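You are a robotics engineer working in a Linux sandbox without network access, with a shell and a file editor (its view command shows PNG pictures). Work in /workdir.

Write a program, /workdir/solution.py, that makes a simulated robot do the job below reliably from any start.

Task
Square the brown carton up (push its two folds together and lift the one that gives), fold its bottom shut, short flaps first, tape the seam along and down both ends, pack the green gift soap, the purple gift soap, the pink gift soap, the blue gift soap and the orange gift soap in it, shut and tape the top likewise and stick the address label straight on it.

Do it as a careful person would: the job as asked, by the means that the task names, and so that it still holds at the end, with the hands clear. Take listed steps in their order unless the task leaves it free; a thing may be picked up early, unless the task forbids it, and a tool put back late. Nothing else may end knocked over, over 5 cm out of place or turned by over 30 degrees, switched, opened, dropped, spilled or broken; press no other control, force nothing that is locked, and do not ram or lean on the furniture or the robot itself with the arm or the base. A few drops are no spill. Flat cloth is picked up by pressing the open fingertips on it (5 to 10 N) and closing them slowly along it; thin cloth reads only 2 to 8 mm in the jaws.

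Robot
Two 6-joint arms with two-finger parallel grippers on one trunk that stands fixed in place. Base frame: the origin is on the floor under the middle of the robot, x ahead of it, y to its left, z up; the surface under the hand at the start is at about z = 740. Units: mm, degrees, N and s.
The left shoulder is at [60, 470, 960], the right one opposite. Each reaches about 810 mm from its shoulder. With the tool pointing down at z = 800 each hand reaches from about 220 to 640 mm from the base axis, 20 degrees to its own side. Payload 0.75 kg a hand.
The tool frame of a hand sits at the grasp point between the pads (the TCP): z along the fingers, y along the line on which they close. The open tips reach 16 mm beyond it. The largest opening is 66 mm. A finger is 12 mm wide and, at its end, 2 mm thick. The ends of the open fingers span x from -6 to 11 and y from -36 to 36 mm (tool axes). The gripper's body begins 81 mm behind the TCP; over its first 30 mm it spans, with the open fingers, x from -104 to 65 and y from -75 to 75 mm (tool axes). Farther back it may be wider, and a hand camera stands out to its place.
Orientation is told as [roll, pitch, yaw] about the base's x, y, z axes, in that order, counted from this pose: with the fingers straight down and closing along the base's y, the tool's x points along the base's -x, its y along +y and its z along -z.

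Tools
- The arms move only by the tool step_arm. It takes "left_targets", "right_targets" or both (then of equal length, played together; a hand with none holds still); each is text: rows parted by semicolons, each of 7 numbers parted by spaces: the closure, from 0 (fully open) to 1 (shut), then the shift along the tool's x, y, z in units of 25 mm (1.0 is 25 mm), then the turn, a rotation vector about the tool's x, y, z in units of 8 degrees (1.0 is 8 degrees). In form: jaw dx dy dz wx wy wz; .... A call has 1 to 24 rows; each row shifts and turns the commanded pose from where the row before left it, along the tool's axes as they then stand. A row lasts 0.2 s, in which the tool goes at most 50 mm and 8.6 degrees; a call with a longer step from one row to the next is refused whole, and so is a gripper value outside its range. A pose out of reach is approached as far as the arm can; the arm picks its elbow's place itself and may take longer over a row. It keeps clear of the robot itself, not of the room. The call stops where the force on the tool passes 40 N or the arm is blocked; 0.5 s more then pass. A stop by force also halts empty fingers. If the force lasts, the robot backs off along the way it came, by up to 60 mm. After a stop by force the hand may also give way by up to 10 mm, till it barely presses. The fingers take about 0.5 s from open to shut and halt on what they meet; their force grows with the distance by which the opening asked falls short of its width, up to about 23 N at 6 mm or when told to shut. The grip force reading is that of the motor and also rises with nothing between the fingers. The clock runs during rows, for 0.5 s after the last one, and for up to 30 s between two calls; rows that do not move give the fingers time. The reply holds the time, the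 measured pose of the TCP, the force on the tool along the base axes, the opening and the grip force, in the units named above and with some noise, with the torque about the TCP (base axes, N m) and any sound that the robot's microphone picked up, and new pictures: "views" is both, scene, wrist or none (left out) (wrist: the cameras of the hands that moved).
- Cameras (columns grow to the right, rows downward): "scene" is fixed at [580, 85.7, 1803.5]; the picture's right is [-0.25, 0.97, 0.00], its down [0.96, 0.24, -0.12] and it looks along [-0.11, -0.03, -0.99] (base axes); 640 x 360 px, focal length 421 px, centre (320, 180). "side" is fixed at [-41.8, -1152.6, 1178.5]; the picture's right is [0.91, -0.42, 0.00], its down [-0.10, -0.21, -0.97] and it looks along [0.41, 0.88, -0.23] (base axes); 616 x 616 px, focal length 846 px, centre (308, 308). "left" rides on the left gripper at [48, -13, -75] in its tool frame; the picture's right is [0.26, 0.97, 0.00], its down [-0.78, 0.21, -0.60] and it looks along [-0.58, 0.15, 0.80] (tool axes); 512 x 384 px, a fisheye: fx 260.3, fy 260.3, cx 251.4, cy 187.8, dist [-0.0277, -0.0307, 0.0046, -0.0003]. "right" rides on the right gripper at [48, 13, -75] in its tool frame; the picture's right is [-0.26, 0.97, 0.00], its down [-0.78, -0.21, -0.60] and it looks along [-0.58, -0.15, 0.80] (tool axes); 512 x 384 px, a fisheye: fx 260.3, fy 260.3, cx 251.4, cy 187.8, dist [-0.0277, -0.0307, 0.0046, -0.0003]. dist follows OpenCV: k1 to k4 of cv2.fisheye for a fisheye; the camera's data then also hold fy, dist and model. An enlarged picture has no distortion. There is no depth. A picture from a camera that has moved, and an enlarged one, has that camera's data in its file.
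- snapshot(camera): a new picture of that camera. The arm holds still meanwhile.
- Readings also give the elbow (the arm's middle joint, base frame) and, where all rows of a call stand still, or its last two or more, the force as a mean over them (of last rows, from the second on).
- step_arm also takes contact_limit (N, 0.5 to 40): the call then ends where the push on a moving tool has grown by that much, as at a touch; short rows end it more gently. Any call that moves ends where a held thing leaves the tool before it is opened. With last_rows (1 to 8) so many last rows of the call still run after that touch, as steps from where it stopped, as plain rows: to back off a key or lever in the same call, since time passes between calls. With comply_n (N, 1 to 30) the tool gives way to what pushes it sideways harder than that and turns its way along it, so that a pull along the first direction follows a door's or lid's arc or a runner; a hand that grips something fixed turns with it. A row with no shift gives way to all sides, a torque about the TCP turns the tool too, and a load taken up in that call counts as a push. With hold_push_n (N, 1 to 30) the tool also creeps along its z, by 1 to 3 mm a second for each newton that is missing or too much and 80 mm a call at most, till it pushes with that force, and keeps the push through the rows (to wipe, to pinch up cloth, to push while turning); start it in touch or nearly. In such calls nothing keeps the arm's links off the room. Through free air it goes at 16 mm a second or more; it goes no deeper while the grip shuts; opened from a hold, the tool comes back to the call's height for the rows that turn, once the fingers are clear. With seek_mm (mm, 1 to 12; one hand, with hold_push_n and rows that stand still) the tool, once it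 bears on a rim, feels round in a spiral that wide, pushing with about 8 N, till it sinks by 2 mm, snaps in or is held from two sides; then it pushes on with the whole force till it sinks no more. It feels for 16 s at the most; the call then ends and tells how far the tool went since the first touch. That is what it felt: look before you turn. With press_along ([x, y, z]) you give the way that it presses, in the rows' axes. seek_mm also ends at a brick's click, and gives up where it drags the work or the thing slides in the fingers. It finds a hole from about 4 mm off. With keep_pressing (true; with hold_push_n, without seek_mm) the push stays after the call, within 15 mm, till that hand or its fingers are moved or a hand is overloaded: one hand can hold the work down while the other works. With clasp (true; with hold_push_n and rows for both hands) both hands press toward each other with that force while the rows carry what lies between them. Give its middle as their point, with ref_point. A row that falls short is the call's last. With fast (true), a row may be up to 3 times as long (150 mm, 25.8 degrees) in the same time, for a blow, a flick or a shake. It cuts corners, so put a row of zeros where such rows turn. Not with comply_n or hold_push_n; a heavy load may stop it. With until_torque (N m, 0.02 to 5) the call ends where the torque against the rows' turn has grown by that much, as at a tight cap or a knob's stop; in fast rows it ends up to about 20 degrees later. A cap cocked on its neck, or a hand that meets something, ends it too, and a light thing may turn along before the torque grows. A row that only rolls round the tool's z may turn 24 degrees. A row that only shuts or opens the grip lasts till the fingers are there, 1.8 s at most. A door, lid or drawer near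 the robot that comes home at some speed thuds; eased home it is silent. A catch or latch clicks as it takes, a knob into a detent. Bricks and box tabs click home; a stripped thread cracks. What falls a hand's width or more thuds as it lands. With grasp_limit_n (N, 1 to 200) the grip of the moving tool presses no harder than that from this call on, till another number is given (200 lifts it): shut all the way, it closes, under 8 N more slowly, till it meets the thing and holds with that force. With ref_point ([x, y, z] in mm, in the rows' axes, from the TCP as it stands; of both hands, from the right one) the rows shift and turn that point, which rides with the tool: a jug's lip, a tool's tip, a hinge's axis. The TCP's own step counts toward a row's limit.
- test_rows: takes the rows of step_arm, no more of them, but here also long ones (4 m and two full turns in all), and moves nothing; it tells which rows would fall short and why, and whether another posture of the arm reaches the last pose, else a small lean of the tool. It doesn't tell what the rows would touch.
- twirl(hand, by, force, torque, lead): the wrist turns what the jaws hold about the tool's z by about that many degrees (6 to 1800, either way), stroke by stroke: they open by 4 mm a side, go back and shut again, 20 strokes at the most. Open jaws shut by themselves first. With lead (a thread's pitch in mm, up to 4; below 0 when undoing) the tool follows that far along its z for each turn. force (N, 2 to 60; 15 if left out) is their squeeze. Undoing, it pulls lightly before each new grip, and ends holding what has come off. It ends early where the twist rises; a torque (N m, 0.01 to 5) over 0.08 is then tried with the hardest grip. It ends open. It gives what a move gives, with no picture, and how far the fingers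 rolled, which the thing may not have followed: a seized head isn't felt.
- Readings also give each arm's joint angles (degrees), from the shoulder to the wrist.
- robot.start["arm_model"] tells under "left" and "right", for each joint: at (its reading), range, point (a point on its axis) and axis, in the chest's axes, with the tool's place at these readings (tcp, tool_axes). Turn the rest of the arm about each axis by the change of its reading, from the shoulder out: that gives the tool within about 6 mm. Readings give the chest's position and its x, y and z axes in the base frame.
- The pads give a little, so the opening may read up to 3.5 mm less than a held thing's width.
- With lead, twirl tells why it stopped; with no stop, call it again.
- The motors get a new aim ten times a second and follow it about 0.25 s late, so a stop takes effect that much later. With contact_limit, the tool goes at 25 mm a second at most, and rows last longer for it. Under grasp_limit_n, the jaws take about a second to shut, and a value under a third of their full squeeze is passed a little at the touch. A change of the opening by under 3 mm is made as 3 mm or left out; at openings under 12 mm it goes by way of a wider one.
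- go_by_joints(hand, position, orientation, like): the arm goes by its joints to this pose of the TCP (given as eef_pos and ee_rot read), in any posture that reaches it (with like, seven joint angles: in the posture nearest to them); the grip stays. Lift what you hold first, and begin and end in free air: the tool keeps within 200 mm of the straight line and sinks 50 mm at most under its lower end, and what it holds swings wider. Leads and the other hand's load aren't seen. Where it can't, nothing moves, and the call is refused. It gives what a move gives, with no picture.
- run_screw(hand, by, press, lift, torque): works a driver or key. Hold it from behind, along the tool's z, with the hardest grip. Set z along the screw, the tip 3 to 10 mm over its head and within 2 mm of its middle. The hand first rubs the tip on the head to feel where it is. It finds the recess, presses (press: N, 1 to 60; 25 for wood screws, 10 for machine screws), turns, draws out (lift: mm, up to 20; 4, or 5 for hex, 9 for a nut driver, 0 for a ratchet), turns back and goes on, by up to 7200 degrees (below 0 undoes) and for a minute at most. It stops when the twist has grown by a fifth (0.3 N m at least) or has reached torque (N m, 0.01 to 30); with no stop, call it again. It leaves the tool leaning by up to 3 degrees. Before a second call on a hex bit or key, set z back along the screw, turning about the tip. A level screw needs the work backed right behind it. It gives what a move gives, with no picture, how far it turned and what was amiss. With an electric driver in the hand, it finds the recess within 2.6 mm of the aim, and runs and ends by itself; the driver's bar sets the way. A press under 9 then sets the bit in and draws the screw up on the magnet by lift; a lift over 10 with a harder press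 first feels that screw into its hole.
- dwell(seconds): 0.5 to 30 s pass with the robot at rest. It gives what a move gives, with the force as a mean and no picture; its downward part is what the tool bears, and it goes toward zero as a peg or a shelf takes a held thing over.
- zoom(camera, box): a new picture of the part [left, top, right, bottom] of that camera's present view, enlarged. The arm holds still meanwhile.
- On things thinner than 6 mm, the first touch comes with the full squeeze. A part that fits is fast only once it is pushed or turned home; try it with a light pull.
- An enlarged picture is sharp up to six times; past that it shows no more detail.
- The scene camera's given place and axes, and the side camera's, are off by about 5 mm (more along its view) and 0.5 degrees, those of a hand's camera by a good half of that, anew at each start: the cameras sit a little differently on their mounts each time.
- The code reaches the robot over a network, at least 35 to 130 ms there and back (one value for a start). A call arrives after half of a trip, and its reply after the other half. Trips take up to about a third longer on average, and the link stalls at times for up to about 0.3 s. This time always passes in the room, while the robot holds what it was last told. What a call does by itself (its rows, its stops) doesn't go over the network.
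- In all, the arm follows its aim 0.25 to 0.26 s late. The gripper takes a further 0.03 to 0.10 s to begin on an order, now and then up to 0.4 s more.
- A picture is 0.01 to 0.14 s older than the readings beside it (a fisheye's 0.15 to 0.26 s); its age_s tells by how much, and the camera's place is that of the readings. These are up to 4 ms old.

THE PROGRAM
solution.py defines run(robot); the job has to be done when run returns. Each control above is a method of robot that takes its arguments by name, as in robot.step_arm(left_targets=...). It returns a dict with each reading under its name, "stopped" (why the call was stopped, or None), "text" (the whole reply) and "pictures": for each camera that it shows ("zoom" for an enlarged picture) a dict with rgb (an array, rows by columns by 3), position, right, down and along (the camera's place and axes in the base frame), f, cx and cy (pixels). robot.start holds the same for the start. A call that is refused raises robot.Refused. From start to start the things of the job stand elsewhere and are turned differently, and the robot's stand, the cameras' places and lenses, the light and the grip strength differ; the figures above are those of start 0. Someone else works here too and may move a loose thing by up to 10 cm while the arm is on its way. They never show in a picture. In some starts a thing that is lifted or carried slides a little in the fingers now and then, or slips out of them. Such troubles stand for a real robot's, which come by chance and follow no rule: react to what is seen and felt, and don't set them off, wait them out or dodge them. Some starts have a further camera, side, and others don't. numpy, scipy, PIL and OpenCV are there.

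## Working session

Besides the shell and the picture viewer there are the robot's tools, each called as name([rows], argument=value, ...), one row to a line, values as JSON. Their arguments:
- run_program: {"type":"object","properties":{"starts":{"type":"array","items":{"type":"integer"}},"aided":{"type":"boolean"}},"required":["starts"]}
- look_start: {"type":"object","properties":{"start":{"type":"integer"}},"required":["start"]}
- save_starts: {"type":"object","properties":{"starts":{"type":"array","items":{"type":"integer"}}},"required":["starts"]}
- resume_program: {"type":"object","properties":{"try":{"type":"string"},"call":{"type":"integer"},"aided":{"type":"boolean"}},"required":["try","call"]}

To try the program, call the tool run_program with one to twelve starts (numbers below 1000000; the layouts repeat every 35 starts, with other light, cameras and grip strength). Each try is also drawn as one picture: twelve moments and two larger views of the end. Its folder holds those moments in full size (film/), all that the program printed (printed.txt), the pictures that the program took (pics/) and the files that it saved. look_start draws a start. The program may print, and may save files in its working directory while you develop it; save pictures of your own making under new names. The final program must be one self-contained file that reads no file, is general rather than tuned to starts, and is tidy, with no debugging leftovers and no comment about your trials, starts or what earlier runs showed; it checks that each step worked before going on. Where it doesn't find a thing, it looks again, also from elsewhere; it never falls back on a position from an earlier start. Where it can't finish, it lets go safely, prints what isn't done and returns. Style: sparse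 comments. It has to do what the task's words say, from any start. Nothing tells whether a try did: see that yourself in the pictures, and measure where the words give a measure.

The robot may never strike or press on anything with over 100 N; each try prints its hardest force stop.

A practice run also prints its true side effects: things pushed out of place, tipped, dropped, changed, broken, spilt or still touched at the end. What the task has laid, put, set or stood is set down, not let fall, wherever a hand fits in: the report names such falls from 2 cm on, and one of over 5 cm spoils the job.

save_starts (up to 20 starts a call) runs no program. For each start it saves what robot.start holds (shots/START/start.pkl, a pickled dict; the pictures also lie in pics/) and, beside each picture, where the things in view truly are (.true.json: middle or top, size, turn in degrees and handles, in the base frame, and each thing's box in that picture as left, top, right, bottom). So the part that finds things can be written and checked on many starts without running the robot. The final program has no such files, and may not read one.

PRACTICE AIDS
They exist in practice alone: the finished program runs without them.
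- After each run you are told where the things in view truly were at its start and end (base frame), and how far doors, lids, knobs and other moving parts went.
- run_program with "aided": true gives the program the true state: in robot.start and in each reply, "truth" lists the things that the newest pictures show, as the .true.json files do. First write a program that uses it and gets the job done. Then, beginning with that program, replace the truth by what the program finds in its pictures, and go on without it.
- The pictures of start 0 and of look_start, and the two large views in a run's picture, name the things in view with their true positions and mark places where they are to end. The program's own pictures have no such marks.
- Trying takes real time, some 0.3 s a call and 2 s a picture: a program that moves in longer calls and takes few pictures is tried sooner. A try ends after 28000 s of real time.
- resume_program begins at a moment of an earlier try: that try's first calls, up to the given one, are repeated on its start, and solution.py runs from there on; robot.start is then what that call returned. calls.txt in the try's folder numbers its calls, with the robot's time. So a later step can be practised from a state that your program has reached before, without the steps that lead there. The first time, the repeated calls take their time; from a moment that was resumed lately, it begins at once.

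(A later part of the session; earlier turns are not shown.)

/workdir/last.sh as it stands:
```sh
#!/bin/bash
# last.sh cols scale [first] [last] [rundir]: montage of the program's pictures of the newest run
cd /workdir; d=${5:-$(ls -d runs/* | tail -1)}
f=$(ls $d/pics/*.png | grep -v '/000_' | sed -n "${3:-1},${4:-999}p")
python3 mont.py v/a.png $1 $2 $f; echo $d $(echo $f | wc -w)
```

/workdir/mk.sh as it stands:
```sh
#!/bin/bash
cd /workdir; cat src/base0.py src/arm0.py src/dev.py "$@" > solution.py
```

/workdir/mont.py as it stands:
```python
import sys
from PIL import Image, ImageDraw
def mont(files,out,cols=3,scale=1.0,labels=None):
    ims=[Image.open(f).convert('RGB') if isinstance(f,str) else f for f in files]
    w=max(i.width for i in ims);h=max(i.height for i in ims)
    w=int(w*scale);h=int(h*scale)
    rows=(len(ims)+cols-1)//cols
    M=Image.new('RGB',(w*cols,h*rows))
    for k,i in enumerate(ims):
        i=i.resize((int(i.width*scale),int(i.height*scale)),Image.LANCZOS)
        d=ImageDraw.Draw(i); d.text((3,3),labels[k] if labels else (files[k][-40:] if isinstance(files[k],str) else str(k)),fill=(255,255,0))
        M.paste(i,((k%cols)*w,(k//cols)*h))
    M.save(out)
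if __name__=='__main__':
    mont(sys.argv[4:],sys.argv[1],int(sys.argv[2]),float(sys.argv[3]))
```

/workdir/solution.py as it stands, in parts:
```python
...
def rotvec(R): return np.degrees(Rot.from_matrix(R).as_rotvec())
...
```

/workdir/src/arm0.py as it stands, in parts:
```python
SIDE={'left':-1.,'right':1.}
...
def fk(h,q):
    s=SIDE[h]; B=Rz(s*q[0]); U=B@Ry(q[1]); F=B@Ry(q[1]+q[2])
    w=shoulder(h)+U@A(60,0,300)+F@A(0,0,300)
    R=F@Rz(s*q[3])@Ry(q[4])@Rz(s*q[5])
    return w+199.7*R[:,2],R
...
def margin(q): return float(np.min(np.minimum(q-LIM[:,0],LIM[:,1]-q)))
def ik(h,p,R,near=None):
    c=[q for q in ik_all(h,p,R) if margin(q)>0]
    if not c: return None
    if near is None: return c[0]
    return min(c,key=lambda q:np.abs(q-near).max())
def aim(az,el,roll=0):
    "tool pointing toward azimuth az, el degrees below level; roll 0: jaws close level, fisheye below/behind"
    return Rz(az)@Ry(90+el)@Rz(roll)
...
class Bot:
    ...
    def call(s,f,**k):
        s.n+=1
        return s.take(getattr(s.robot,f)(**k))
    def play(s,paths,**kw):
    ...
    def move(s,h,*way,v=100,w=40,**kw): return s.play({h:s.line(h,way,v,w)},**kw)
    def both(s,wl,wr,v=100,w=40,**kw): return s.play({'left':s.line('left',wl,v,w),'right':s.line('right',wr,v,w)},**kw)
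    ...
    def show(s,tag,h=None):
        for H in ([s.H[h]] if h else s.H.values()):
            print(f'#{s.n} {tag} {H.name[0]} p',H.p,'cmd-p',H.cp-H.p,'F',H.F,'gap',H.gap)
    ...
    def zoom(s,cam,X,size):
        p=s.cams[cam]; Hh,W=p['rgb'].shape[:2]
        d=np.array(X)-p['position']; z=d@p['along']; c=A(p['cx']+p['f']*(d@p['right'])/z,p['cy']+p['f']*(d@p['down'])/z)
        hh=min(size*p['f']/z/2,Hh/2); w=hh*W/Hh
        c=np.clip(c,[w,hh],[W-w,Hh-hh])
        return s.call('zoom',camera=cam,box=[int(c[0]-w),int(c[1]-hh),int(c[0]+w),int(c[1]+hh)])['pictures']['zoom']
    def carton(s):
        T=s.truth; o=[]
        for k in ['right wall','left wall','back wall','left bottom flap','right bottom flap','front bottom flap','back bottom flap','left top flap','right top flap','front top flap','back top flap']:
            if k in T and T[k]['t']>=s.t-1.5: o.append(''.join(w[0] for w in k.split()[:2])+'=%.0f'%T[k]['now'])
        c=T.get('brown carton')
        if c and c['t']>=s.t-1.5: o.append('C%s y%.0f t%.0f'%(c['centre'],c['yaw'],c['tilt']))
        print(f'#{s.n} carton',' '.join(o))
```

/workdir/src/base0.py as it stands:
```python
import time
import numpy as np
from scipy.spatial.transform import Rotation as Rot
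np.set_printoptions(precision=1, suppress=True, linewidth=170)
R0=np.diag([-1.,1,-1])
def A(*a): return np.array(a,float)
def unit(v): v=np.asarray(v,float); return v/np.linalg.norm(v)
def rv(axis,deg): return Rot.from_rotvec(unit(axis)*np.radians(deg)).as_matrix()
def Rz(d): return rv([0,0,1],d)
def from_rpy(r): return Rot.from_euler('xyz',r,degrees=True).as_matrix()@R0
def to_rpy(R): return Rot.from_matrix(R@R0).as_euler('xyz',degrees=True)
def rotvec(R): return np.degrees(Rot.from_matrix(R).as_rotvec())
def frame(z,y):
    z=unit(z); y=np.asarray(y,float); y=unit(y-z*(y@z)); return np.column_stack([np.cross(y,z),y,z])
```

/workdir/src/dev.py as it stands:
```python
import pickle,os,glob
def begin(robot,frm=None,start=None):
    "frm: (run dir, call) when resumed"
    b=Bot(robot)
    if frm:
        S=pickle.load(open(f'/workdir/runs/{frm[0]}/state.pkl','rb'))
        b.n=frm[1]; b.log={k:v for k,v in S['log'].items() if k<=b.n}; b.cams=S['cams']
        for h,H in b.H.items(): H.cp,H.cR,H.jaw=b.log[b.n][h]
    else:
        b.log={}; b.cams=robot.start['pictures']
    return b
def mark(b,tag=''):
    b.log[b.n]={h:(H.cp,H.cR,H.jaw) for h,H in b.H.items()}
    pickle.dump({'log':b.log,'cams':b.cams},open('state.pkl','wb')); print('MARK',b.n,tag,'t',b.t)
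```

View /workdir/v/a.png

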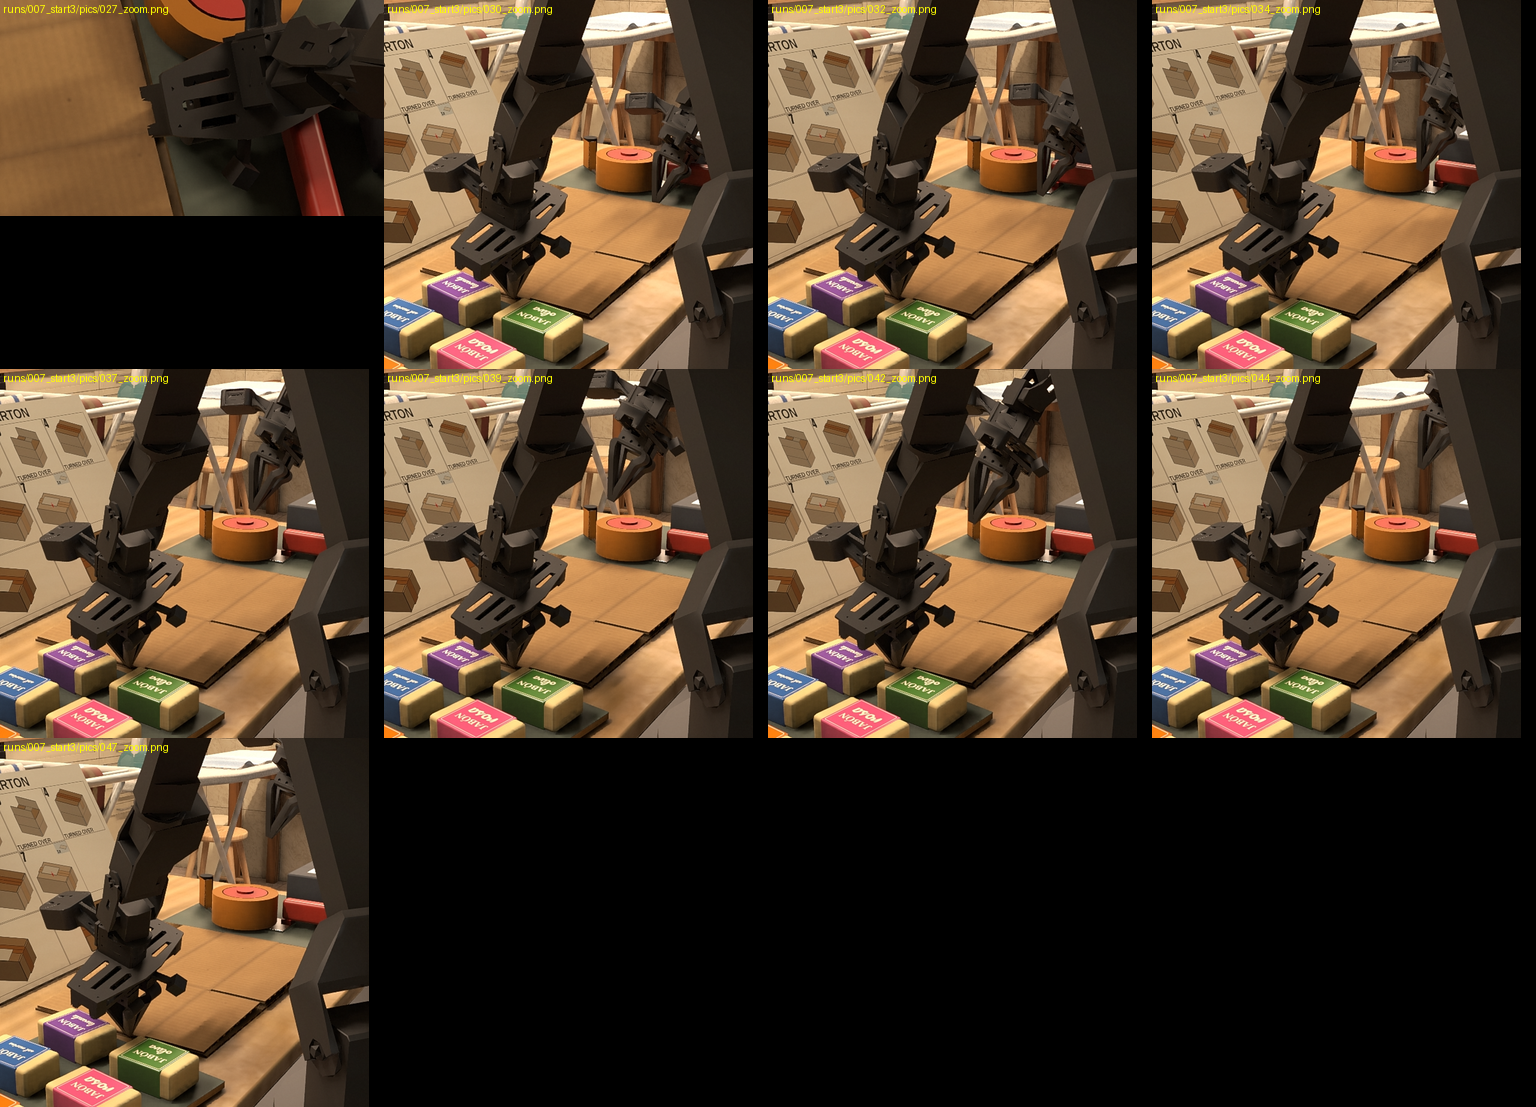

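```bash
cd /workdir; cat > src/e2.py <<'E'
def run(robot):
    b=begin(robot,('006_start3',24))
    C=A(445,65,740)
    def look(tag):
        b.zoom('side',C+[0,-50,90],480); b.carton(); b.show(tag,'right')
    b.both([(b.L.cp+[0,-9,-6],)],[(b.R.cp+[0,8,-5],)],v=20); b.show('p')
    b.both([(b.L.cp+[0,-4,0],)],[(b.R.cp+[0,8,0],)],v=20); b.show('p')
    b.zoom('side',b.R.p,100); look('press')
    p0=b.R.cp.copy()
    def arc(t): return p0+A(0,150*(np.cos(np.radians(2))-np.cos(np.radians(t)))+min(t/5,3),150*(np.sin(np.radians(t))-np.sin(np.radians(2))))
    t0=2
    for t1 in (12,30,60,90,115):
        b.move('right',*[(arc(t),) for t in np.linspace(t0,t1,5)[1:]],v=40); t0=t1
        look(t1); mark(b)
        if b.truth['left wall']['now']<4: return
    b.move('right',(b.R.cp+[0,-60,40],),(b.R.cp+[0,-200,40],),v=60); look('free')
    b.call('dwell',seconds=5); look('later')
    mark(b)
E
./mk.sh src/e2.py
```

```text
(no output)
```

resume_program(try="006_start3", call=24, aided=true)

```text
start 3: the program ran to its end; ended at 19 s after 6 calls; force stops 0; side effects: parcel left is still touched; picture: runs/008_start3/film.png
truly, at the start (base frame, mm): brown carton middle [445.0, 65.0, 742.0], turned -90.0 degrees; green gift soap middle [340.0, 258.0, 764.0], turned -5.0 degrees; brown carton inside top [405.0, 65.0, 818.0], turned -90.0 degrees; purple gift soap middle [449.0, 242.0, 764.0], turned -13.0 degrees; pink gift soap middle [353.0, 342.0, 764.0], turned -11.0 degrees; blue gift soap middle [461.0, 326.0, 764.0], turned -3.0 degrees; orange gift soap middle [420.0, 418.0, 764.0], turned -6.0 degrees; address label middle [362.0, -396.0, 824.0], turned -90.0 degrees; brown carton back bottom flap middle [361.0, -85.0, 751.0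], turned to 0.0 degrees (shut 90.0, open 0.0); brown carton front bottom flap middle [361.0, 65.0, 742.0], turned to 0.0 degrees (shut 90.0, open 0.0); brown carton back wall middle [445.0, -85.0, 751.0], turned to 178.0 degrees (shut 90.0, open 0.0); brown carton right bottom flap middle [365.0, -120.0, 744.0], turned to -0.0 degrees (shut 90.0, open 0.0); brown carton left bottom flap middle [365.0, 100.0, 748.0], turned to 0.0 degrees (shut 90.0, open 0.0); brown carton left wall middle [445.0, 100.0, 748.0], turned to 2.0 degrees (shut 90.0, open 0.0); soap board middle [407.0, 334.0, 744.0], turned -9.0 degrees; brown carton back top flap middle [529.0, -85.0, 751.0], turned to 0.0 degrees (shut 90.0, open 0.0)
truly, at the end (base frame, mm): brown carton middle [447.0, 73.0, 742.0], turned -91.0 degrees; green gift soap middle [340.0, 258.0, 764.0], turned -5.0 degrees; brown carton inside top [408.0, 74.0, 818.0], turned -91.0 degrees; purple gift soap middle [449.0, 242.0, 764.0], turned -13.0 degrees; pink gift soap middle [353.0, 342.0, 764.0], turned -11.0 degrees; blue gift soap middle [461.0, 326.0, 764.0], turned -3.0 degrees; orange gift soap middle [420.0, 418.0, 764.0], turned -6.0 degrees; address label middle [362.0, -395.0, 824.0], turned -90.0 degrees; brown carton left wall middle [448.0, 108.0, 748.0], turned to 2.0 degrees (shut 90.0, open 0.0); brown carton right wall middle [444.0, -112.0, 744.0], turned to 2.0 degrees (shut 90.0, open 0.0); brown carton right bottom flap middle [364.0, -110.0, 744.0], turned to -0.0 degrees (shut 90.0, open 0.0); brown carton left bottom flap middle [368.0, 110.0, 748.0], turned to 0.0 degrees (shut 90.0, open 0.0); red tape gun middle [454.0, -267.0, 778.0], turned -2.0 degrees; brown carton back wall middle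 [445.0, -77.0, 751.0], turned to 178.0 degrees (shut 90.0, open 0.0); brown carton back bottom flap middle [361.0, -75.0, 751.0], turned to 0.0 degrees (shut 90.0, open 0.0); brown carton front bottom flap middle [364.0, 75.0, 742.0], turned to 0.0 degrees (shut 90.0, open 0.0)
truly, parts that move: brown carton back bottom flap turns from 90 (shut) to 0 (open) degrees: 0 at the start, 0 to 0 on the way, 0 at the end; brown carton front bottom flap turns from 90 (shut) to 0 (open) degrees: 0 at the start, 0 to 0 on the way, 0 at the end; brown carton back wall turns from 90 (shut) to 0 (open) degrees: 178 at the start, 178 to 178 on the way, 178 at the end; brown carton right bottom flap turns from 90 (shut) to 0 (open) degrees: -0 at the start, -0 to -0 on the way, -0 at the end; brown carton left bottom flap turns from 90 (shut) to 0 (open) degrees: 0 at the start, 0 to 0 on the way, 0 at the end; brown carton left wall turns from 90 (shut) to 0 (open) degrees: 2 at the start, 2 to 2 on the way, 2 at the end; brown carton back top flap turns from 90 (shut) to 0 (open) degrees: 0 at the start, 0 to 0 on the way, 0 at the end; brown carton right wall turns from 90 (shut) to 0 (open) degrees: 2 at the start, 2 to 2 on the way, 2 at the end
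#25 p l p [425.2 190.3 756.6] cmd-p [-1.3 -8.  -5.6] F [-19.8  16.8  21. ] gap 0.0
#25 p r p [ 422.9 -212.2  768.6] cmd-p [-3.1  8.1 -5.5] F [-12.6 -12.3  21.3] gap 0.0
#26 p l p [426.2 189.1 756.8] cmd-p [ -2.3 -10.8  -5.8] F [-19.5  19.7  22.4] gap 0.0
#26 p r p [ 427.1 -208.7  768.4] cmd-p [-7.3 12.6 -5.3] F [-15.3 -14.8  20.8] gap 0.0
#28 carton rw=2 lw=2 bw=178 lb=0 rb=-0 bb=0 lt=0 C[446.0, 70.0, 742.0] y-90 t0
#28 press r p [ 427.1 -208.7  768.4] cmd-p [-7.3 12.6 -5.3] F [-15.3 -14.8  20.8] gap 0.0
#30 carton rw=2 lw=2 bw=178 lb=0 rb=-0 fb=0 bb=0 C[447.0, 73.0, 742.0] y-91 t0
#30 12 r p [ 414.5 -194.4  779. ] cmd-p [ 5.3  3.9 10.1] F [-0.2  1.5 -7.1] gap 0.0
MARK 30  t 18.9
```

```bash
cd /workdir; ./last.sh 4 0.6 2
```

```text
runs/008_start3 3
```

View /workdir/v/a.png

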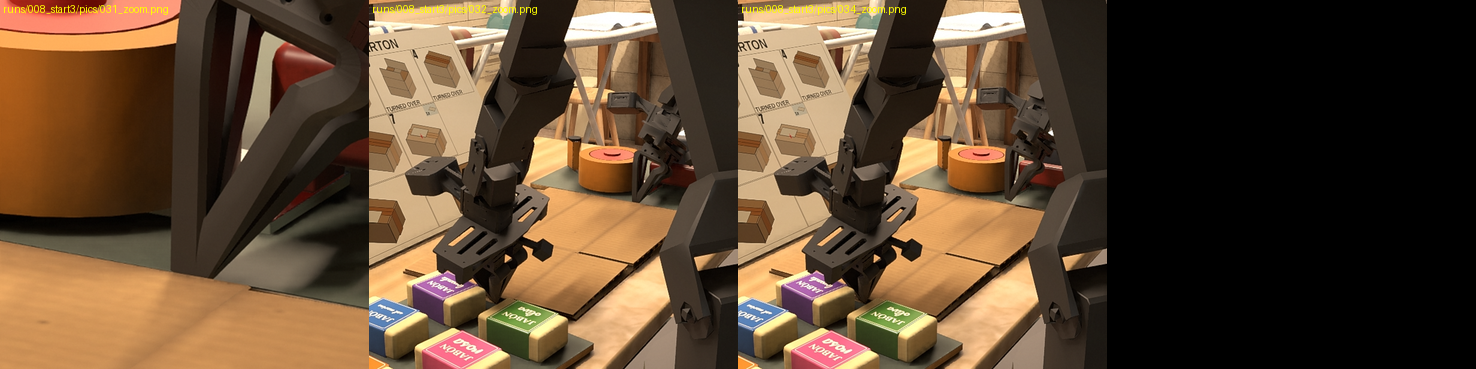

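```bash
cd /workdir; cat > src/e3.py <<'E'
def run(robot):
    b=begin(robot)
    rng=np.random.default_rng(0); D=[]
    def rec():
        D.append({h:dict(cp=H.cp,cR=H.cR,p=H.p,R=H.R,q=H.q,F=H.F,T=H.T) for h,H in b.H.items()})
    for k in range(14):
        tg={}
        for h in SIDE:
            while True:
                p=A(rng.uniform(300,480),-SIDE[h]*rng.uniform(130,400),rng.uniform(900,1020))
                R=aim(SIDE[h]*rng.uniform(0,70),rng.uniform(35,90),rng.uniform(-40,40))
                q=ik(h,p,R,b.H[h].q)
                if q is not None and margin(q)>10 and q[4]>25 and abs(q[3])<70: break
            tg[h]=(p,R,1)
        b.both([tg['left']],[tg['right']],v=150); b.play({h:[tg[h]]*2 for h in SIDE}); rec()
        for i in range(7):
            pa={}
            for h,H in b.H.items():
                q=ik(h,H.cp,H.cR,H.q)+rng.normal(size=6)*rng.choice([0.3,1,2])
                pa[h]=[(*fk(h,q),1)]*3
            b.play(pa); rec()
    pickle.dump(D,open('id.pkl','wb'))
E
./mk.sh src/e3.py
cat > camfit.py <<'E'
import json,pickle,numpy as np
from scipy.optimize import least_squares
from scipy.spatial.transform import Rotation as Rot
np.set_printoptions(precision=1,suppress=True)
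def proj(p,Rc,c,X):
    d=(X-c)@Rc
    if p.get('model')=='fisheye':
        r=np.hypot(d[:,0],d[:,1]); th=np.arctan2(r,d[:,2]); k=p['dist']
        td=th*(1+k[0]*th**2+k[1]*th**4+k[2]*th**6+k[3]*th**8)
        return np.c_[p['cx']+p['f']*td*d[:,0]/r,p['cy']+p['fy']*td*d[:,1]/r]
    return np.c_[p['cx']+p['f']*d[:,0]/d[:,2],p['cy']+p['f']*d[:,1]/d[:,2]]
def corners(t):
    s=np.array(t['size'])/2; R=Rot.from_euler('z',t['yaw'],degrees=True).as_matrix()
    return np.array([[a,b,c] for a in(-1,1) for b in(-1,1) for c in(-1,1)])*s@R.T+t['centre']
for i in range(0,35,2):
    d=pickle.load(open(f'shots/{i}/start.pkl','rb')); o=f'{i}'
    for c in ['scene','left','right']:
        p=d['pictures'][c]; T=[t for t in json.load(open(f'shots/{i}/pics/000_{c}.true.json'))['things'] if 'box' in t and 'size' in t and 'gun' not in t['name'] and 'centre' in t]
        if len(T)<4: continue
        R=np.c_[p['right'],p['down'],p['along']]
        def f(x):
            Rc=Rot.from_rotvec(np.radians(x[:3])).as_matrix()@R; r=[]
            for t in T:
                u=proj(p,Rc,p['position']+x[3:],corners(t)); r+=list(np.r_[u.min(0),u.max(0)]-t['box'])
            return np.r_[r,x[3:]/10]
        s=least_squares(f,np.zeros(6),loss='soft_l1')
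        o+=f' | {c} {len(T)} {s.x[:3]} {s.x[3:]} {np.median(np.abs(s.fun)):.1f}'
    print(o)
E
python3 camfit.py
```

```text
0 | scene 6 [ 0.2 -0.3  0.1] [-0.1 -4.3  0.8] 0.3 | left 5 [ 3.8 -2.4 -3.5] [ 5.5  5.1 -3.5] 0.5 | right 4 [-3.8 -6.  -1.1] [ -9.6  43.5 -29.3] 3.6
2 | scene 6 [ 0.1 -0.8  0.5] [ 1.1 -3.3 -0.5] 0.5 | left 6 [-6.1  0.8 -0.7] [ 3.6 28.9  1.3] 1.4
4 | scene 7 [-0.1 -0.   0.5] [-4.1 -6.9  7.7] 0.6 | left 7 [-3.8 -0.6 -1.7] [-2.1 21.7 -8.4] 0.9 | right 5 [ -5.7 -18.3  -2.6] [-26.2  98.7 -65.8] 5.9
6 | scene 6 [ 0.2 -0.2 -0.2] [-0.3 -5.  -5.6] 0.9 | left 6 [-2.3  4.1  3.9] [11.1  6.4 12.3] 1.2 | right 4 [ 0.5  3.7 -2.9] [21.1 -9.5  6.7] 2.1
8 | scene 7 [-0.4  0.4 -0. ] [ 2.5 -6.9  1.7] 0.7 | left 6 [ 0.5 -5.9 -6.3] [-13.6   5.5 -11.1] 1.1 | right 7 [-6.5 -2.1 -2.4] [ 6.4 76.1 -7.3] 3.6
10 | scene 7 [ 0.3  0.  -0.3] [ 1.2 -1.1 10.3] 0.3 | left 6 [ 0.3 -1.1 -0. ] [ 3.3  3.3 -2.6] 0.4 | right 7 [ -6.7 -11.2  -3.1] [-22.1  89.1 -57.2] 5.7
12 | scene 7 [ 0.1  0.5 -0.1] [ 1.5 -4.7  5. ] 0.4 | left 7 [-4.1 -2.8  0.9] [-11.8  23.7  -6.9] 1.4 | right 6 [ 0.3 -5.9 -1.8] [-37.2   4.1 -19.1] 2.4
14 | scene 7 [-0.1 -0.4 -0.3] [-1.9 -4.1 -0.7] 0.5 | left 6 [-3.  -3.2  0.4] [ -4.9   6.6 -13.9] 1.2 | right 5 [-2.8 -3.4 -1.9] [  6.2  56.1 -18. ] 4.6
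16 | scene 7 [-0.1  0.4 -0.3] [-0.6 -0.3 15.7] 0.7 | left 7 [-4.9 -2.7  2.5] [-16.4  13.7 -10.1] 3.3 | right 7 [-5.6 -4.5 -5.2] [ -1.2  87.9 -31.3] 7.6
18 | scene 6 [-0.2  0.8 -0.9] [-1.7 -0.  16.4] 1.0 | left 5 [-9.2  3.8 -3.2] [ 12.   54.5 -10.1] 1.5 | right 6 [-2.8 -3.7 -8.1] [14.5 60.2 -7.6] 5.6
20 | scene 7 [ 0.7 -0.4  0.3] [-5.5 -6.1  7.8] 0.8 | left 7 [-6.2 -0.1 -3.2] [-3.9 29.  -8.5] 1.4 | right 5 [ -4.2 -18.4   5.8] [-71.8   2.3 -38.5] 3.1
22 | scene 6 [0.2 0.4 0.3] [-1.2 -1.4  4.4] 0.2 | left 6 [-11.1   0.5  -0.2] [ 8.7 66.3  4.4] 2.7
24 | scene 6 [ 0.5  0.5 -0.7] [-3.5 -0.9 -1.6] 0.4 | left 6 [-9.8  1.3 -0.1] [-5.2 74.5  6.4] 1.9 | right 4 [-2.4 -1.3 -2. ] [-8.9 27.2 -7.3] 4.0
26 | scene 7 [ 0.1 -0.1 -0. ] [-1.1 -6.3  2.9] 0.4 | left 7 [-8.1 -0.7 -2.6] [-7.1 63.3  6.4] 1.9 | right 5 [-0.9 -2.  -0.7] [  4.2  37.3 -12.1] 3.7
28 | scene 6 [0.6 0.2 0.2] [-1.6 -5.8 10.2] 0.7 | right 4 [-3.4 -6.5 -4.2] [-14.2  35.5 -25.5] 2.5
30 | scene 6 [ 0.  -0.1 -0.9] [-3.7 -3.  -1.6] 0.6 | left 6 [-3.1 -2.6  1.3] [-5.3 11.7 -3. ] 1.0 | right 5 [-4.2 -1.2 -3.5] [ 5.2 57.1 -9.9] 2.6
32 | scene 7 [ 0.4  0.3 -0.7] [-3.3 -1.7 15.8] 0.7 | left 7 [-5.4 -3.1 -5. ] [-16.1  30.5  -6.9] 1.9 | right 7 [ -7.4 -10.8  -3.3] [-10.6  81.3 -33.1] 8.1
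34 | scene 7 [ 0.2 -0.1  0.2] [  0.8 -10.6   2.1] 0.6 | left 7 [-3.4 -5.4 -3.1] [-29.4  36.6 -22.8] 1.8 | right 7 [-7.6 -3.6 -0.5] [ 13.   95.9 -41.1] 8.4
```

run_program(starts=[3])

```text
start 3: the program crashed; ended at 43 s after 31 calls; force stops 0; side effects: none; picture: runs/009_start3/film.png
truly, at the start (base frame, mm): brown carton middle [445.0, 65.0, 742.0], turned -90.0 degrees; green gift soap middle [340.0, 258.0, 764.0], turned -5.0 degrees; brown carton inside top [405.0, 65.0, 818.0], turned -90.0 degrees; purple gift soap middle [449.0, 242.0, 764.0], turned -13.0 degrees; pink gift soap middle [353.0, 342.0, 764.0], turned -11.0 degrees; blue gift soap middle [461.0, 326.0, 764.0], turned -3.0 degrees; orange gift soap middle [420.0, 418.0, 764.0], turned -6.0 degrees; address label middle [362.0, -396.0, 824.0], turned -90.0 degrees; brown carton back bottom flap middle [361.0, -85.0, 751.0], turned to 0.0 degrees (shut 90.0, open 0.0); brown carton front bottom flap middle [361.0, 65.0, 742.0], turned to 0.0 degrees (shut 90.0, open 0.0); brown carton back wall middle [445.0, -85.0, 751.0], turned to 178.0 degrees (shut 90.0, open 0.0); brown carton right bottom flap middle [365.0, -120.0, 744.0], turned to -0.0 degrees (shut 90.0, open 0.0); brown carton left bottom flap middle [365.0, 100.0, 748.0], turned to 0.0 degrees (shut 90.0, open 0.0); brown carton left wall middle [445.0, 100.0, 748.0], turned to 2.0 degrees (shut 90.0, open 0.0); soap board middle [407.0, 334.0, 744.0], turned -9.0 degrees; brown carton back top flap middle [529.0, -85.0, 751.0], turned to 0.0 degrees (shut 90.0, open 0.0)
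truly, at the end (base frame, mm): brown carton middle [445.0, 65.0, 742.0], turned -90.0 degrees; green gift soap middle [340.0, 258.0, 764.0], turned -5.0 degrees; brown carton inside top [405.0, 65.0, 818.0], turned -90.0 degrees; purple gift soap middle [449.0, 242.0, 764.0], turned -13.0 degrees; pink gift soap middle [353.0, 342.0, 764.0], turned -11.0 degrees; blue gift soap middle [461.0, 326.0, 764.0], turned -3.0 degrees; orange gift soap middle [420.0, 418.0, 764.0], turned -6.0 degrees; address label middle [362.0, -396.0, 824.0], turned -90.0 degrees; brown carton left wall middle [445.0, 100.0, 748.0], turned to 2.0 degrees (shut 90.0, open 0.0); brown carton left bottom flap middle [365.0, 100.0, 748.0], turned to 0.0 degrees (shut 90.0, open 0.0); soap board middle [407.0, 334.0, 744.0], turned -9.0 degrees; brown carton left top flap middle [525.0, 100.0, 748.0], turned to 0.0 degrees (shut 90.0, open 0.0); brown carton front bottom flap middle [361.0, 65.0, 742.0], turned to 0.0 degrees (shut 90.0, open 0.0); brown carton front top flap middle [529.0, 65.0, 742.0], turned to 0.0 degrees (shut 90.0, open 0.0); red tape gun middle [451.0, -270.0, 778.0], turned 0.0 degrees; brown carton right bottom flap middle [365.0, -120.0, 744.0], turned to -0.0 degrees (shut 90.0, open 0.0)
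truly, parts that move: brown carton back bottom flap turns from 90 (shut) to 0 (open) degrees: 0 at the start, 0 to 0 on the way, 0 at the end; brown carton front bottom flap turns from 90 (shut) to 0 (open) degrees: 0 at the start, 0 to 0 on the way, 0 at the end; brown carton back wall turns from 90 (shut) to 0 (open) degrees: 178 at the start, 178 to 178 on the way, 178 at the end; brown carton right bottom flap turns from 90 (shut) to 0 (open) degrees: -0 at the start, -0 to -0 on the way, -0 at the end; brown carton left bottom flap turns from 90 (shut) to 0 (open) degrees: 0 at the start, 0 to 0 on the way, 0 at the end; brown carton left wall turns from 90 (shut) to 0 (open) degrees: 2 at the start, 2 to 2 on the way, 2 at the end; brown carton back top flap turns from 90 (shut) to 0 (open) degrees: 0 at the start, 0 to 0 on the way, 0 at the end; brown carton left top flap turns from 90 (shut) to 0 (open) degrees: 0 at the start, 0 to 0 on the way, 0 at the end
Traceback (most recent call last):
  File "solution.py", line 168, in run
    b.play(pa); rec()
    ~~~~~~^^^^
  File "solution.py", line 83, in play
    r=s.call('step_arm',views='none',**args,**kw)
  File "solution.py", line 70, in call
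    return s.take(getattr(s.robot,f)(**k))
                  ~~~~~~~~~~~~~~~~~~^^^^^
Refused: row 1 steps farther than a row can; nothing moved
```

```bash
cd /workdir; sed -i 's/pa\[h\]=\[(\*fk(h,q),1)\]\*3/pa[h]=b.line(h,[(*fk(h,q),1)],n=2); pa[h]+=[pa[h][-1]]*2/; s/rng.choice(\[0.3,1,2\])/rng.choice([0.3,0.7,1.2])/' src/e3.py; ./mk.sh src/e3.py
cat > idfit.py <<'E'
import sys,pickle,glob
from solution import *
np.set_printoptions(precision=2)
def jac(h,q):
    p,R=fk(h,q); J=np.zeros((6,6))
    for i in range(6):
        d=np.zeros(6); d[i]=1e-3; p2,R2=fk(h,q+d)
        J[:3,i]=(p2-p)/1000/np.radians(1e-3); J[3:,i]=rotvec(R2@R.T)/1e-3
    return J
for f in sys.argv[1:]:
  D=pickle.load(open(f,'rb'))
  for h in SIDE:
    E=[];T=[];dq=[];prev=None;fe=[];Q=[]
    for d in D:
        d=d[h]; qc=ik(h,d['cp'],d['cR'],d['q']); qm=ik(h,d['p'],d['R'],d['q']); fe.append(qm-d['q'])
        E.append(qc-qm); T.append(jac(h,qm).T@np.r_[d['F'],d['T']]); dq.append(qm-(prev if prev is not None else qm)); prev=qm; Q.append(qm)
    E,T,dq,Q=map(np.array,(E,T,dq,Q)); print(h,'ik-q',np.mean(fe,0),np.std(fe,0))
    for j in range(6):
        k=np.polyfit(np.radians(E[:,j]),T[:,j],1); res=T[:,j]-np.polyval(k,np.radians(E[:,j]))
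        up=dq[:,j]>.25; dn=dq[:,j]<-.25
        print(j,'kp %.1f off %.2f res %.2f'%(-k[0],k[1],res.std()),'| e up %.2f+-%.2f dn %.2f+-%.2f'%(E[up,j].mean(),E[up,j].std(),E[dn,j].mean(),E[dn,j].std()),'| tau up %.2f+-%.2f dn %.2f+-%.2f'%(T[up,j].mean(),T[up,j].std(),T[dn,j].mean(),T[dn,j].std()))
E
```

```text
(no output)
```

run_program(starts=[3,41], aided=true)

```text
start 3: the program ran to its end; ended at 189 s after 126 calls; force stops 0; side effects: none; picture: runs/010_start3/film.png
truly, at the start (base frame, mm): brown carton middle [445.0, 65.0, 742.0], turned -90.0 degrees; green gift soap middle [340.0, 258.0, 764.0], turned -5.0 degrees; brown carton inside top [405.0, 65.0, 818.0], turned -90.0 degrees; purple gift soap middle [449.0, 242.0, 764.0], turned -13.0 degrees; pink gift soap middle [353.0, 342.0, 764.0], turned -11.0 degrees; blue gift soap middle [461.0, 326.0, 764.0], turned -3.0 degrees; orange gift soap middle [420.0, 418.0, 764.0], turned -6.0 degrees; address label middle [362.0, -396.0, 824.0], turned -90.0 degrees; brown carton back bottom flap middle [361.0, -85.0, 751.0], turned to 0.0 degrees (shut 90.0, open 0.0); brown carton front bottom flap middle [361.0, 65.0, 742.0], turned to 0.0 degrees (shut 90.0, open 0.0); brown carton back wall middle [445.0, -85.0, 751.0], turned to 178.0 degrees (shut 90.0, open 0.0); brown carton right bottom flap middle [365.0, -120.0, 744.0], turned to -0.0 degrees (shut 90.0, open 0.0); brown carton left bottom flap middle [365.0, 100.0, 748.0], turned to 0.0 degrees (shut 90.0, open 0.0); brown carton left wall middle [445.0, 100.0, 748.0], turned to 2.0 degrees (shut 90.0, open 0.0); soap board middle [407.0, 334.0, 744.0], turned -9.0 degrees; brown carton back top flap middle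 [529.0, -85.0, 751.0], turned to 0.0 degrees (shut 90.0, open 0.0)
truly, at the end (base frame, mm): brown carton middle [445.0, 65.0, 742.0], turned -90.0 degrees; green gift soap middle [340.0, 258.0, 764.0], turned -5.0 degrees; brown carton inside top [405.0, 65.0, 818.0], turned -90.0 degrees; purple gift soap middle [449.0, 242.0, 764.0], turned -13.0 degrees; pink gift soap middle [353.0, 342.0, 764.0], turned -11.0 degrees; blue gift soap middle [461.0, 326.0, 764.0], turned -3.0 degrees; orange gift soap middle [420.0, 418.0, 764.0], turned -6.0 degrees; address label middle [362.0, -396.0, 824.0], turned -90.0 degrees; soap board middle [407.0, 334.0, 744.0], turned -9.0 degrees; label feeder middle [388.0, -396.0, 786.0], turned -90.0 degrees; red tape gun middle [451.0, -270.0, 778.0], turned 0.0 degrees; tape board middle [443.0, -330.0, 744.0], turned -90.0 degrees; brown carton left bottom flap middle [365.0, 100.0, 748.0], turned to 0.0 degrees (shut 90.0, open 0.0); brown carton left wall middle [445.0, 100.0, 748.0], turned to 2.0 degrees (shut 90.0, open 0.0); brown carton right bottom flap middle [365.0, -120.0, 744.0], turned to -0.0 degrees (shut 90.0, open 0.0); brown carton back bottom flap middle [361.0, -85.0, 751.0], turned to 0.0 degrees (shut 90.0, open 0.0)
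truly, parts that move: brown carton back bottom flap turns from 90 (shut) to 0 (open) degrees: 0 at the start, 0 to 0 on the way, 0 at the end; brown carton front bottom flap turns from 90 (shut) to 0 (open) degrees: 0 at the start, 0 to 0 on the way, 0 at the end; brown carton back wall turns from 90 (shut) to 0 (open) degrees: 178 at the start, 178 to 178 on the way, 178 at the end; brown carton right bottom flap turns from 90 (shut) to 0 (open) degrees: -0 at the start, -0 to -0 on the way, -0 at the end; brown carton left bottom flap turns from 90 (shut) to 0 (open) degrees: 0 at the start, 0 to 0 on the way, 0 at the end; brown carton left wall turns from 90 (shut) to 0 (open) degrees: 2 at the start, 2 to 2 on the way, 2 at the end; brown carton back top flap turns from 90 (shut) to 0 (open) degrees: 0 at the start, 0 to 0 on the way, 0 at the end; brown carton left top flap turns from 90 (shut) to 0 (open) degrees: 0 at the start, 0 to 0 on the way, 0 at the end

start 41: the program ran to its end; ended at 177 s after 126 calls; force stops 0; side effects: none; picture: runs/010_start41/film.png
truly, at the start (base frame, mm): brown carton middle [459.0, 7.0, 742.0], turned -76.0 degrees; green gift soap middle [695.0, 394.0, 764.0], turned -171.0 degrees; brown carton inside top [420.0, -3.0, 818.0], turned -76.0 degrees; purple gift soap middle [585.0, 383.0, 764.0], turned -178.0 degrees; pink gift soap middle [704.0, 310.0, 764.0], turned -176.0 degrees; blue gift soap middle [594.0, 298.0, 764.0], turned -169.0 degrees; orange gift soap middle [658.0, 219.0, 764.0], turned -172.0 degrees; address label middle [417.0, -476.0, 824.0], turned -91.0 degrees; brown carton left bottom flap middle [373.0, 21.0, 748.0], turned to 0.0 degrees (shut 90.0, open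 0.0); brown carton front bottom flap middle [377.0, -14.0, 742.0], turned to 0.0 degrees (shut 90.0, open 0.0); brown carton left wall middle [450.0, 41.0, 748.0], turned to 2.0 degrees (shut 90.0, open 0.0); brown carton back bottom flap middle [414.0, -159.0, 751.0], turned to 0.0 degrees (shut 90.0, open 0.0); brown carton back wall middle [496.0, -138.0, 751.0], turned to 178.0 degrees (shut 90.0, open 0.0); brown carton right bottom flap middle [427.0, -192.0, 744.0], turned to -0.0 degrees (shut 90.0, open 0.0); brown carton left top flap middle [527.0, 61.0, 748.0], turned to 0.0 degrees (shut 90.0, open 0.0); brown carton front top flap middle [540.0, 28.0, 742.0], turned to 0.0 degrees (shut 90.0, open 0.0)
truly, at the end (base frame, mm): brown carton middle [459.0, 7.0, 742.0], turned -76.0 degrees; green gift soap middle [695.0, 394.0, 764.0], turned -171.0 degrees; brown carton inside top [420.0, -3.0, 818.0], turned -76.0 degrees; purple gift soap middle [585.0, 383.0, 764.0], turned -178.0 degrees; pink gift soap middle [704.0, 310.0, 764.0], turned -176.0 degrees; blue gift soap middle [594.0, 298.0, 764.0], turned -169.0 degrees; orange gift soap middle [658.0, 219.0, 764.0], turned -172.0 degrees; address label middle [417.0, -476.0, 824.0], turned -91.0 degrees; red tape gun middle [509.0, -352.0, 778.0], turned -1.0 degrees; brown carton right bottom flap middle [427.0, -192.0, 744.0], turned to -0.0 degrees (shut 90.0, open 0.0); label feeder middle [443.0, -477.0, 786.0], turned -91.0 degrees; brown carton back bottom flap middle [414.0, -159.0, 751.0], turned to 0.0 degrees (shut 90.0, open 0.0); tape board middle [499.0, -413.0, 744.0], turned -91.0 degrees; soap board middle [649.0, 304.0, 744.0], turned -174.0 degrees; brown carton right wall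 middle [504.0, -172.0, 744.0], turned to 2.0 degrees (shut 90.0, open 0.0); brown carton back wall middle [496.0, -138.0, 751.0], turned to 178.0 degrees (shut 90.0, open 0.0)
truly, parts that move: brown carton left bottom flap turns from 90 (shut) to 0 (open) degrees: 0 at the start, 0 to 0 on the way, 0 at the end; brown carton front bottom flap turns from 90 (shut) to 0 (open) degrees: 0 at the start, 0 to 0 on the way, 0 at the end; brown carton left wall turns from 90 (shut) to 0 (open) degrees: 2 at the start, 2 to 2 on the way, 2 at the end; brown carton back bottom flap turns from 90 (shut) to 0 (open) degrees: 0 at the start, 0 to 0 on the way, 0 at the end; brown carton back wall turns from 90 (shut) to 0 (open) degrees: 178 at the start, 178 to 178 on the way, 178 at the end; brown carton right bottom flap turns from 90 (shut) to 0 (open) degrees: -0 at the start, -0 to -0 on the way, -0 at the end; brown carton left top flap turns from 90 (shut) to 0 (open) degrees: 0 at the start, 0 to 0 on the way, 0 at the end; brown carton front top flap turns from 90 (shut) to 0 (open) degrees: 0 at the start, 0 to 0 on the way, 0 at the end
```

```bash
cd /workdir; python3 idfit.py runs/010*/id.pkl; ls runs/010_start41/pics
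```

```text
left ik-q [ 0.   -0.09  0.11  0.01 -0.07  0.04] [0.04 0.04 0.04 0.09 0.05 0.1 ]
0 kp 9.8 off -0.05 res 0.38 | e up 0.04+-0.14 dn -0.23+-0.17 | tau up -0.29+-0.39 dn 0.10+-0.28
1 kp 80.5 off 0.07 res 0.91 | e up 0.38+-0.25 dn -0.67+-0.39 | tau up -0.59+-0.93 dn 0.99+-0.84
2 kp 258.0 off -0.18 res 1.33 | e up 0.28+-0.21 dn -0.30+-0.20 | tau up -2.10+-0.63 dn 2.21+-0.95
3 kp 4.9 off 0.04 res 0.21 | e up 0.31+-0.39 dn 0.27+-0.41 | tau up -0.06+-0.23 dn 0.10+-0.21
4 kp 59.3 off -0.34 res 1.08 | e up 0.07+-0.21 dn -0.22+-0.28 | tau up -0.26+-1.26 dn -0.31+-1.14
5 kp 1.2 off -0.01 res 0.07 | e up -0.32+-0.37 dn -0.37+-0.37 | tau up 0.01+-0.07 dn -0.01+-0.08
right ik-q [-0.   -0.08  0.12  0.02 -0.07  0.03] [0.04 0.05 0.05 0.07 0.05 0.08]
0 kp 17.8 off 0.02 res 0.40 | e up 0.33+-0.24 dn 0.23+-0.19 | tau up -0.19+-0.31 dn -0.05+-0.56
1 kp 59.6 off 0.41 res 0.76 | e up 0.62+-0.20 dn -0.47+-0.28 | tau up -0.44+-0.75 dn 1.00+-0.79
2 kp 225.4 off -1.71 res 1.35 | e up -0.13+-0.20 dn -0.77+-0.23 | tau up -2.07+-0.81 dn 2.14+-0.76
3 kp -4.8 off 0.05 res 0.23 | e up -0.97+-0.42 dn -0.78+-0.42 | tau up -0.07+-0.26 dn -0.03+-0.22
4 kp 12.6 off -0.21 res 1.19 | e up 0.29+-0.37 dn -0.14+-0.40 | tau up -0.20+-1.19 dn 0.18+-1.07
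5 kp 2.5 off 0.02 res 0.05 | e up 0.72+-0.46 dn 0.80+-0.60 | tau up -0.01+-0.06 dn -0.01+-0.06
left ik-q [ 0.02 -0.09  0.12  0.   -0.07  0.05] [0.04 0.04 0.05 0.09 0.06 0.1 ]
0 kp 2.1 off -0.02 res 0.43 | e up -0.00+-0.23 dn -0.14+-0.20 | tau up -0.20+-0.52 dn 0.08+-0.35
1 kp 84.7 off 0.24 res 0.97 | e up 0.45+-0.19 dn -0.61+-0.31 | tau up -0.59+-1.05 dn 1.28+-1.00
2 kp 216.0 off -0.35 res 1.46 | e up 0.26+-0.33 dn -0.51+-0.27 | tau up -2.13+-1.27 dn 2.69+-0.92
3 kp -0.2 off 0.00 res 0.21 | e up -0.02+-0.35 dn -0.15+-0.34 | tau up -0.10+-0.26 dn 0.06+-0.20
4 kp 18.4 off -0.23 res 1.24 | e up 0.05+-0.28 dn -0.26+-0.27 | tau up -0.14+-1.31 dn -0.25+-1.30
5 kp 0.5 off -0.01 res 0.07 | e up -0.13+-0.37 dn -0.19+-0.46 | tau up 0.01+-0.07 dn -0.01+-0.07
right ik-q [ 0.01 -0.08  0.11  0.03 -0.05  0.02] [0.04 0.04 0.05 0.07 0.06 0.08]
0 kp -14.8 off -0.12 res 0.40 | e up 0.39+-0.20 dn 0.27+-0.18 | tau up -0.07+-0.31 dn -0.07+-0.55
1 kp 70.8 off 0.54 res 0.88 | e up 0.59+-0.23 dn -0.46+-0.25 | tau up -0.34+-0.89 dn 1.21+-0.90
2 kp 224.1 off -1.61 res 1.35 | e up -0.11+-0.18 dn -0.79+-0.27 | tau up -2.30+-0.72 dn 2.50+-1.07
3 kp -4.6 off 0.04 res 0.27 | e up -0.90+-0.34 dn -0.88+-0.45 | tau up -0.07+-0.29 dn 0.04+-0.17
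4 kp 8.5 off -0.09 res 1.14 | e up 0.20+-0.38 dn -0.20+-0.36 | tau up -0.16+-1.15 dn 0.16+-1.23
5 kp 3.1 off 0.03 res 0.05 | e up 0.75+-0.44 dn 0.80+-0.42 | tau up -0.02+-0.06 dn -0.02+-0.06
000_left.json
000_left.png
000_right.json
000_right.png
000_scene.json
000_scene.png
000_side.json
000_side.png
```

```bash
cd /workdir; cat > idfit.py <<'E'
import sys,pickle,glob
from solution import *
np.set_printoptions(precision=2)
def jac(h,q):
    p,R=fk(h,q); J=np.zeros((6,6))
    for i in range(6):
        d=np.zeros(6); d[i]=1e-3; p2,R2=fk(h,q+d)
        J[:3,i]=(p2-p)/1000/np.radians(1e-3); J[3:,i]=rotvec(R2@R.T)/1e-3
    return J
from scipy.optimize import least_squares
for f in sys.argv[1:]:
  D=pickle.load(open(f,'rb'))
  st=pickle.load(open('shots/3/start.pkl','rb'))
  for h in SIDE:
    Js=[np.linalg.inv(jac(h,d[h]['q']).T) for d in D]
    QM=np.array([ik(h,d[h]['p'],d[h]['R'],d[h]['q']) for d in D])
    F=np.array([d[h]['F'] for d in D]); T=np.array([d[h]['T'] for d in D])
    p0=np.array(st[h+'_eef_pos'])
    def E(x):
        dR=Rot.from_rotvec(np.radians(x[:3])).as_matrix()
        return np.array([ik(h,p0+x[3:6]+dR@(d[h]['cp']-p0),dR@d[h]['cR'],d[h]['q']) for d in D])-QM
    def pred(x): return -np.einsum('nij,nj->ni',Js,np.radians(E(x))*x[6:12])
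    s=least_squares(lambda x:np.r_[(pred(x)[:,:3]-F).ravel(),x[:6]*.3],np.r_[np.zeros(6),43,265,227,10,37,10],loss='soft_l1',max_nfev=12)
    W=pred(s.x); print(h,s.x,'res',(W[:,:3]-F).std(0),'F',F.std(0),'Tslope',[round(np.polyfit(W[:,3+i],T[:,i],1)[0],2) for i in range(3)])
    e=E(s.x); dq=np.diff(QM,axis=0,prepend=QM[:1])
    print('  up',np.array([e[dq[:,j]>.25,j].mean() for j in range(6)]),'dn',np.array([e[dq[:,j]<-.25,j].mean() for j in range(6)]),'sd',np.array([e[dq[:,j]>.25,j].std() for j in range(6)]),'max',np.abs(e).max(0))
E
python3 idfit.py runs/010*/id.pkl
```

```text
left [  0.22  -0.48   0.41   0.16   0.5    1.48  33.42 157.04 173.52  -1.44   7.92  -2.43] res [2.91 1.83 1.48] F [5.07 3.4  3.16] Tslope [np.float64(0.0), np.float64(0.0), np.float64(0.07)]
  up [ 0.09  0.27  0.26 -0.31 -0.13  0.54] dn [-0.12 -0.8  -0.32 -0.47 -0.38  0.41] sd [0.13 0.17 0.18 0.29 0.25 0.3 ] max [0.65 1.37 0.71 1.2  1.15 1.2 ]
right [  0.9   -0.28  -0.26   1.17   1.15   5.39   7.24 134.91 131.49 -50.28  -0.06  -1.3 ] res [2.75 1.34 1.42] F [5.69 2.87 2.81] Tslope [np.float64(0.01), np.float64(-0.01), np.float64(0.01)]
  up [ 0.14  0.3   0.26  0.18 -0.15  0.22] dn [-0.02 -0.71 -0.42  0.12 -0.52  0.19] sd [0.2  0.14 0.21 0.24 0.25 0.26] max [0.74 1.5  1.06 0.8  1.05 1.  ]
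left [ -0.13  -0.24   0.24  -0.56  -0.27   1.01  25.39 143.92 132.91  10.2   -4.16 -13.63] res [3.2  2.05 1.62] F [5.62 3.59 3.32] Tslope [np.float64(-0.01), np.float64(0.0), np.float64(0.04)]
  up [ 0.1   0.28  0.31 -0.07 -0.09  0.3 ] dn [-0.03 -0.81 -0.46 -0.29 -0.36  0.17] sd [0.2  0.2  0.32 0.27 0.29 0.37] max [0.55 1.45 0.9  1.09 1.11 1.33]
right [  0.58   0.45  -0.29  -0.    -0.98   2.14  42.96 264.47 226.57   9.95  36.86   9.82] res [5.13 2.87 2.24] F [5.41 2.88 3.17] Tslope [np.float64(0.03), np.float64(0.02), np.float64(0.02)]
  up [-0.06  0.44  0.3  -0.07  0.23  0.23] dn [-0.22 -0.56 -0.4   0.01 -0.11  0.33] sd [0.15 0.15 0.17 0.32 0.26 0.35] max [0.6  1.43 1.04 1.1  0.83 1.06]
```

```bash
cd /workdir; cat >> src/arm0.py <<'E'
KP=A(43,265,227,10,37,10.4)
def jac(h,q,tip=0):
    p,R=fk(h,q); p=p+tip*R[:,2]; J=np.zeros((3,6))
    for i in range(6):
        d=np.zeros(6); d[i]=1e-3; p2,R2=fk(h,q+d); J[:,i]=(p2+tip*R2[:,2]-p)/1000/np.radians(1e-3)
    return J
def push(b,h,p,R,F,tip=16):
    q=ik(h,np.array(p,float),R,b.H[h].q)
    return fk(h,q+np.degrees(jac(h,q,tip).T@np.array(F,float)/KP))
E
cat > src/e2.py <<'E'
def run(robot):
    b=begin(robot,('006_start3',24))
    C=A(445,65,740)
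    def look(tag):
        b.zoom('side',C+[0,-50,90],480); b.carton(); b.show(tag)
    RL=b.L.R.copy(); RR=b.R.R.copy(); pl=A(425,182,757); pr=A(418,-207,767)
    for f in (2,4,6):
        b.both([push(b,'left',pl,RL,[0,-f,0])],[push(b,'right',pr,RR,[0,f,0])],v=20); b.show('p')
    b.zoom('side',b.R.p,100); look('press')
    p0=pr
    def arc(t): return push(b,'right',p0+A(0,150*(np.cos(np.radians(2))-np.cos(np.radians(t))),150*(np.sin(np.radians(t))-np.sin(np.radians(2)))),RR,[0,max(6-t/10,1),2])
    t0=2
    for t1 in (12,30,50,70):
        b.move('right',*[arc(t) for t in np.linspace(t0,t1,5)[1:]],v=30); t0=t1
        look(t1); mark(b)
        if b.truth['left wall']['now']<4: return
E
./mk.sh src/e2.py
```

```text
(no output)
```

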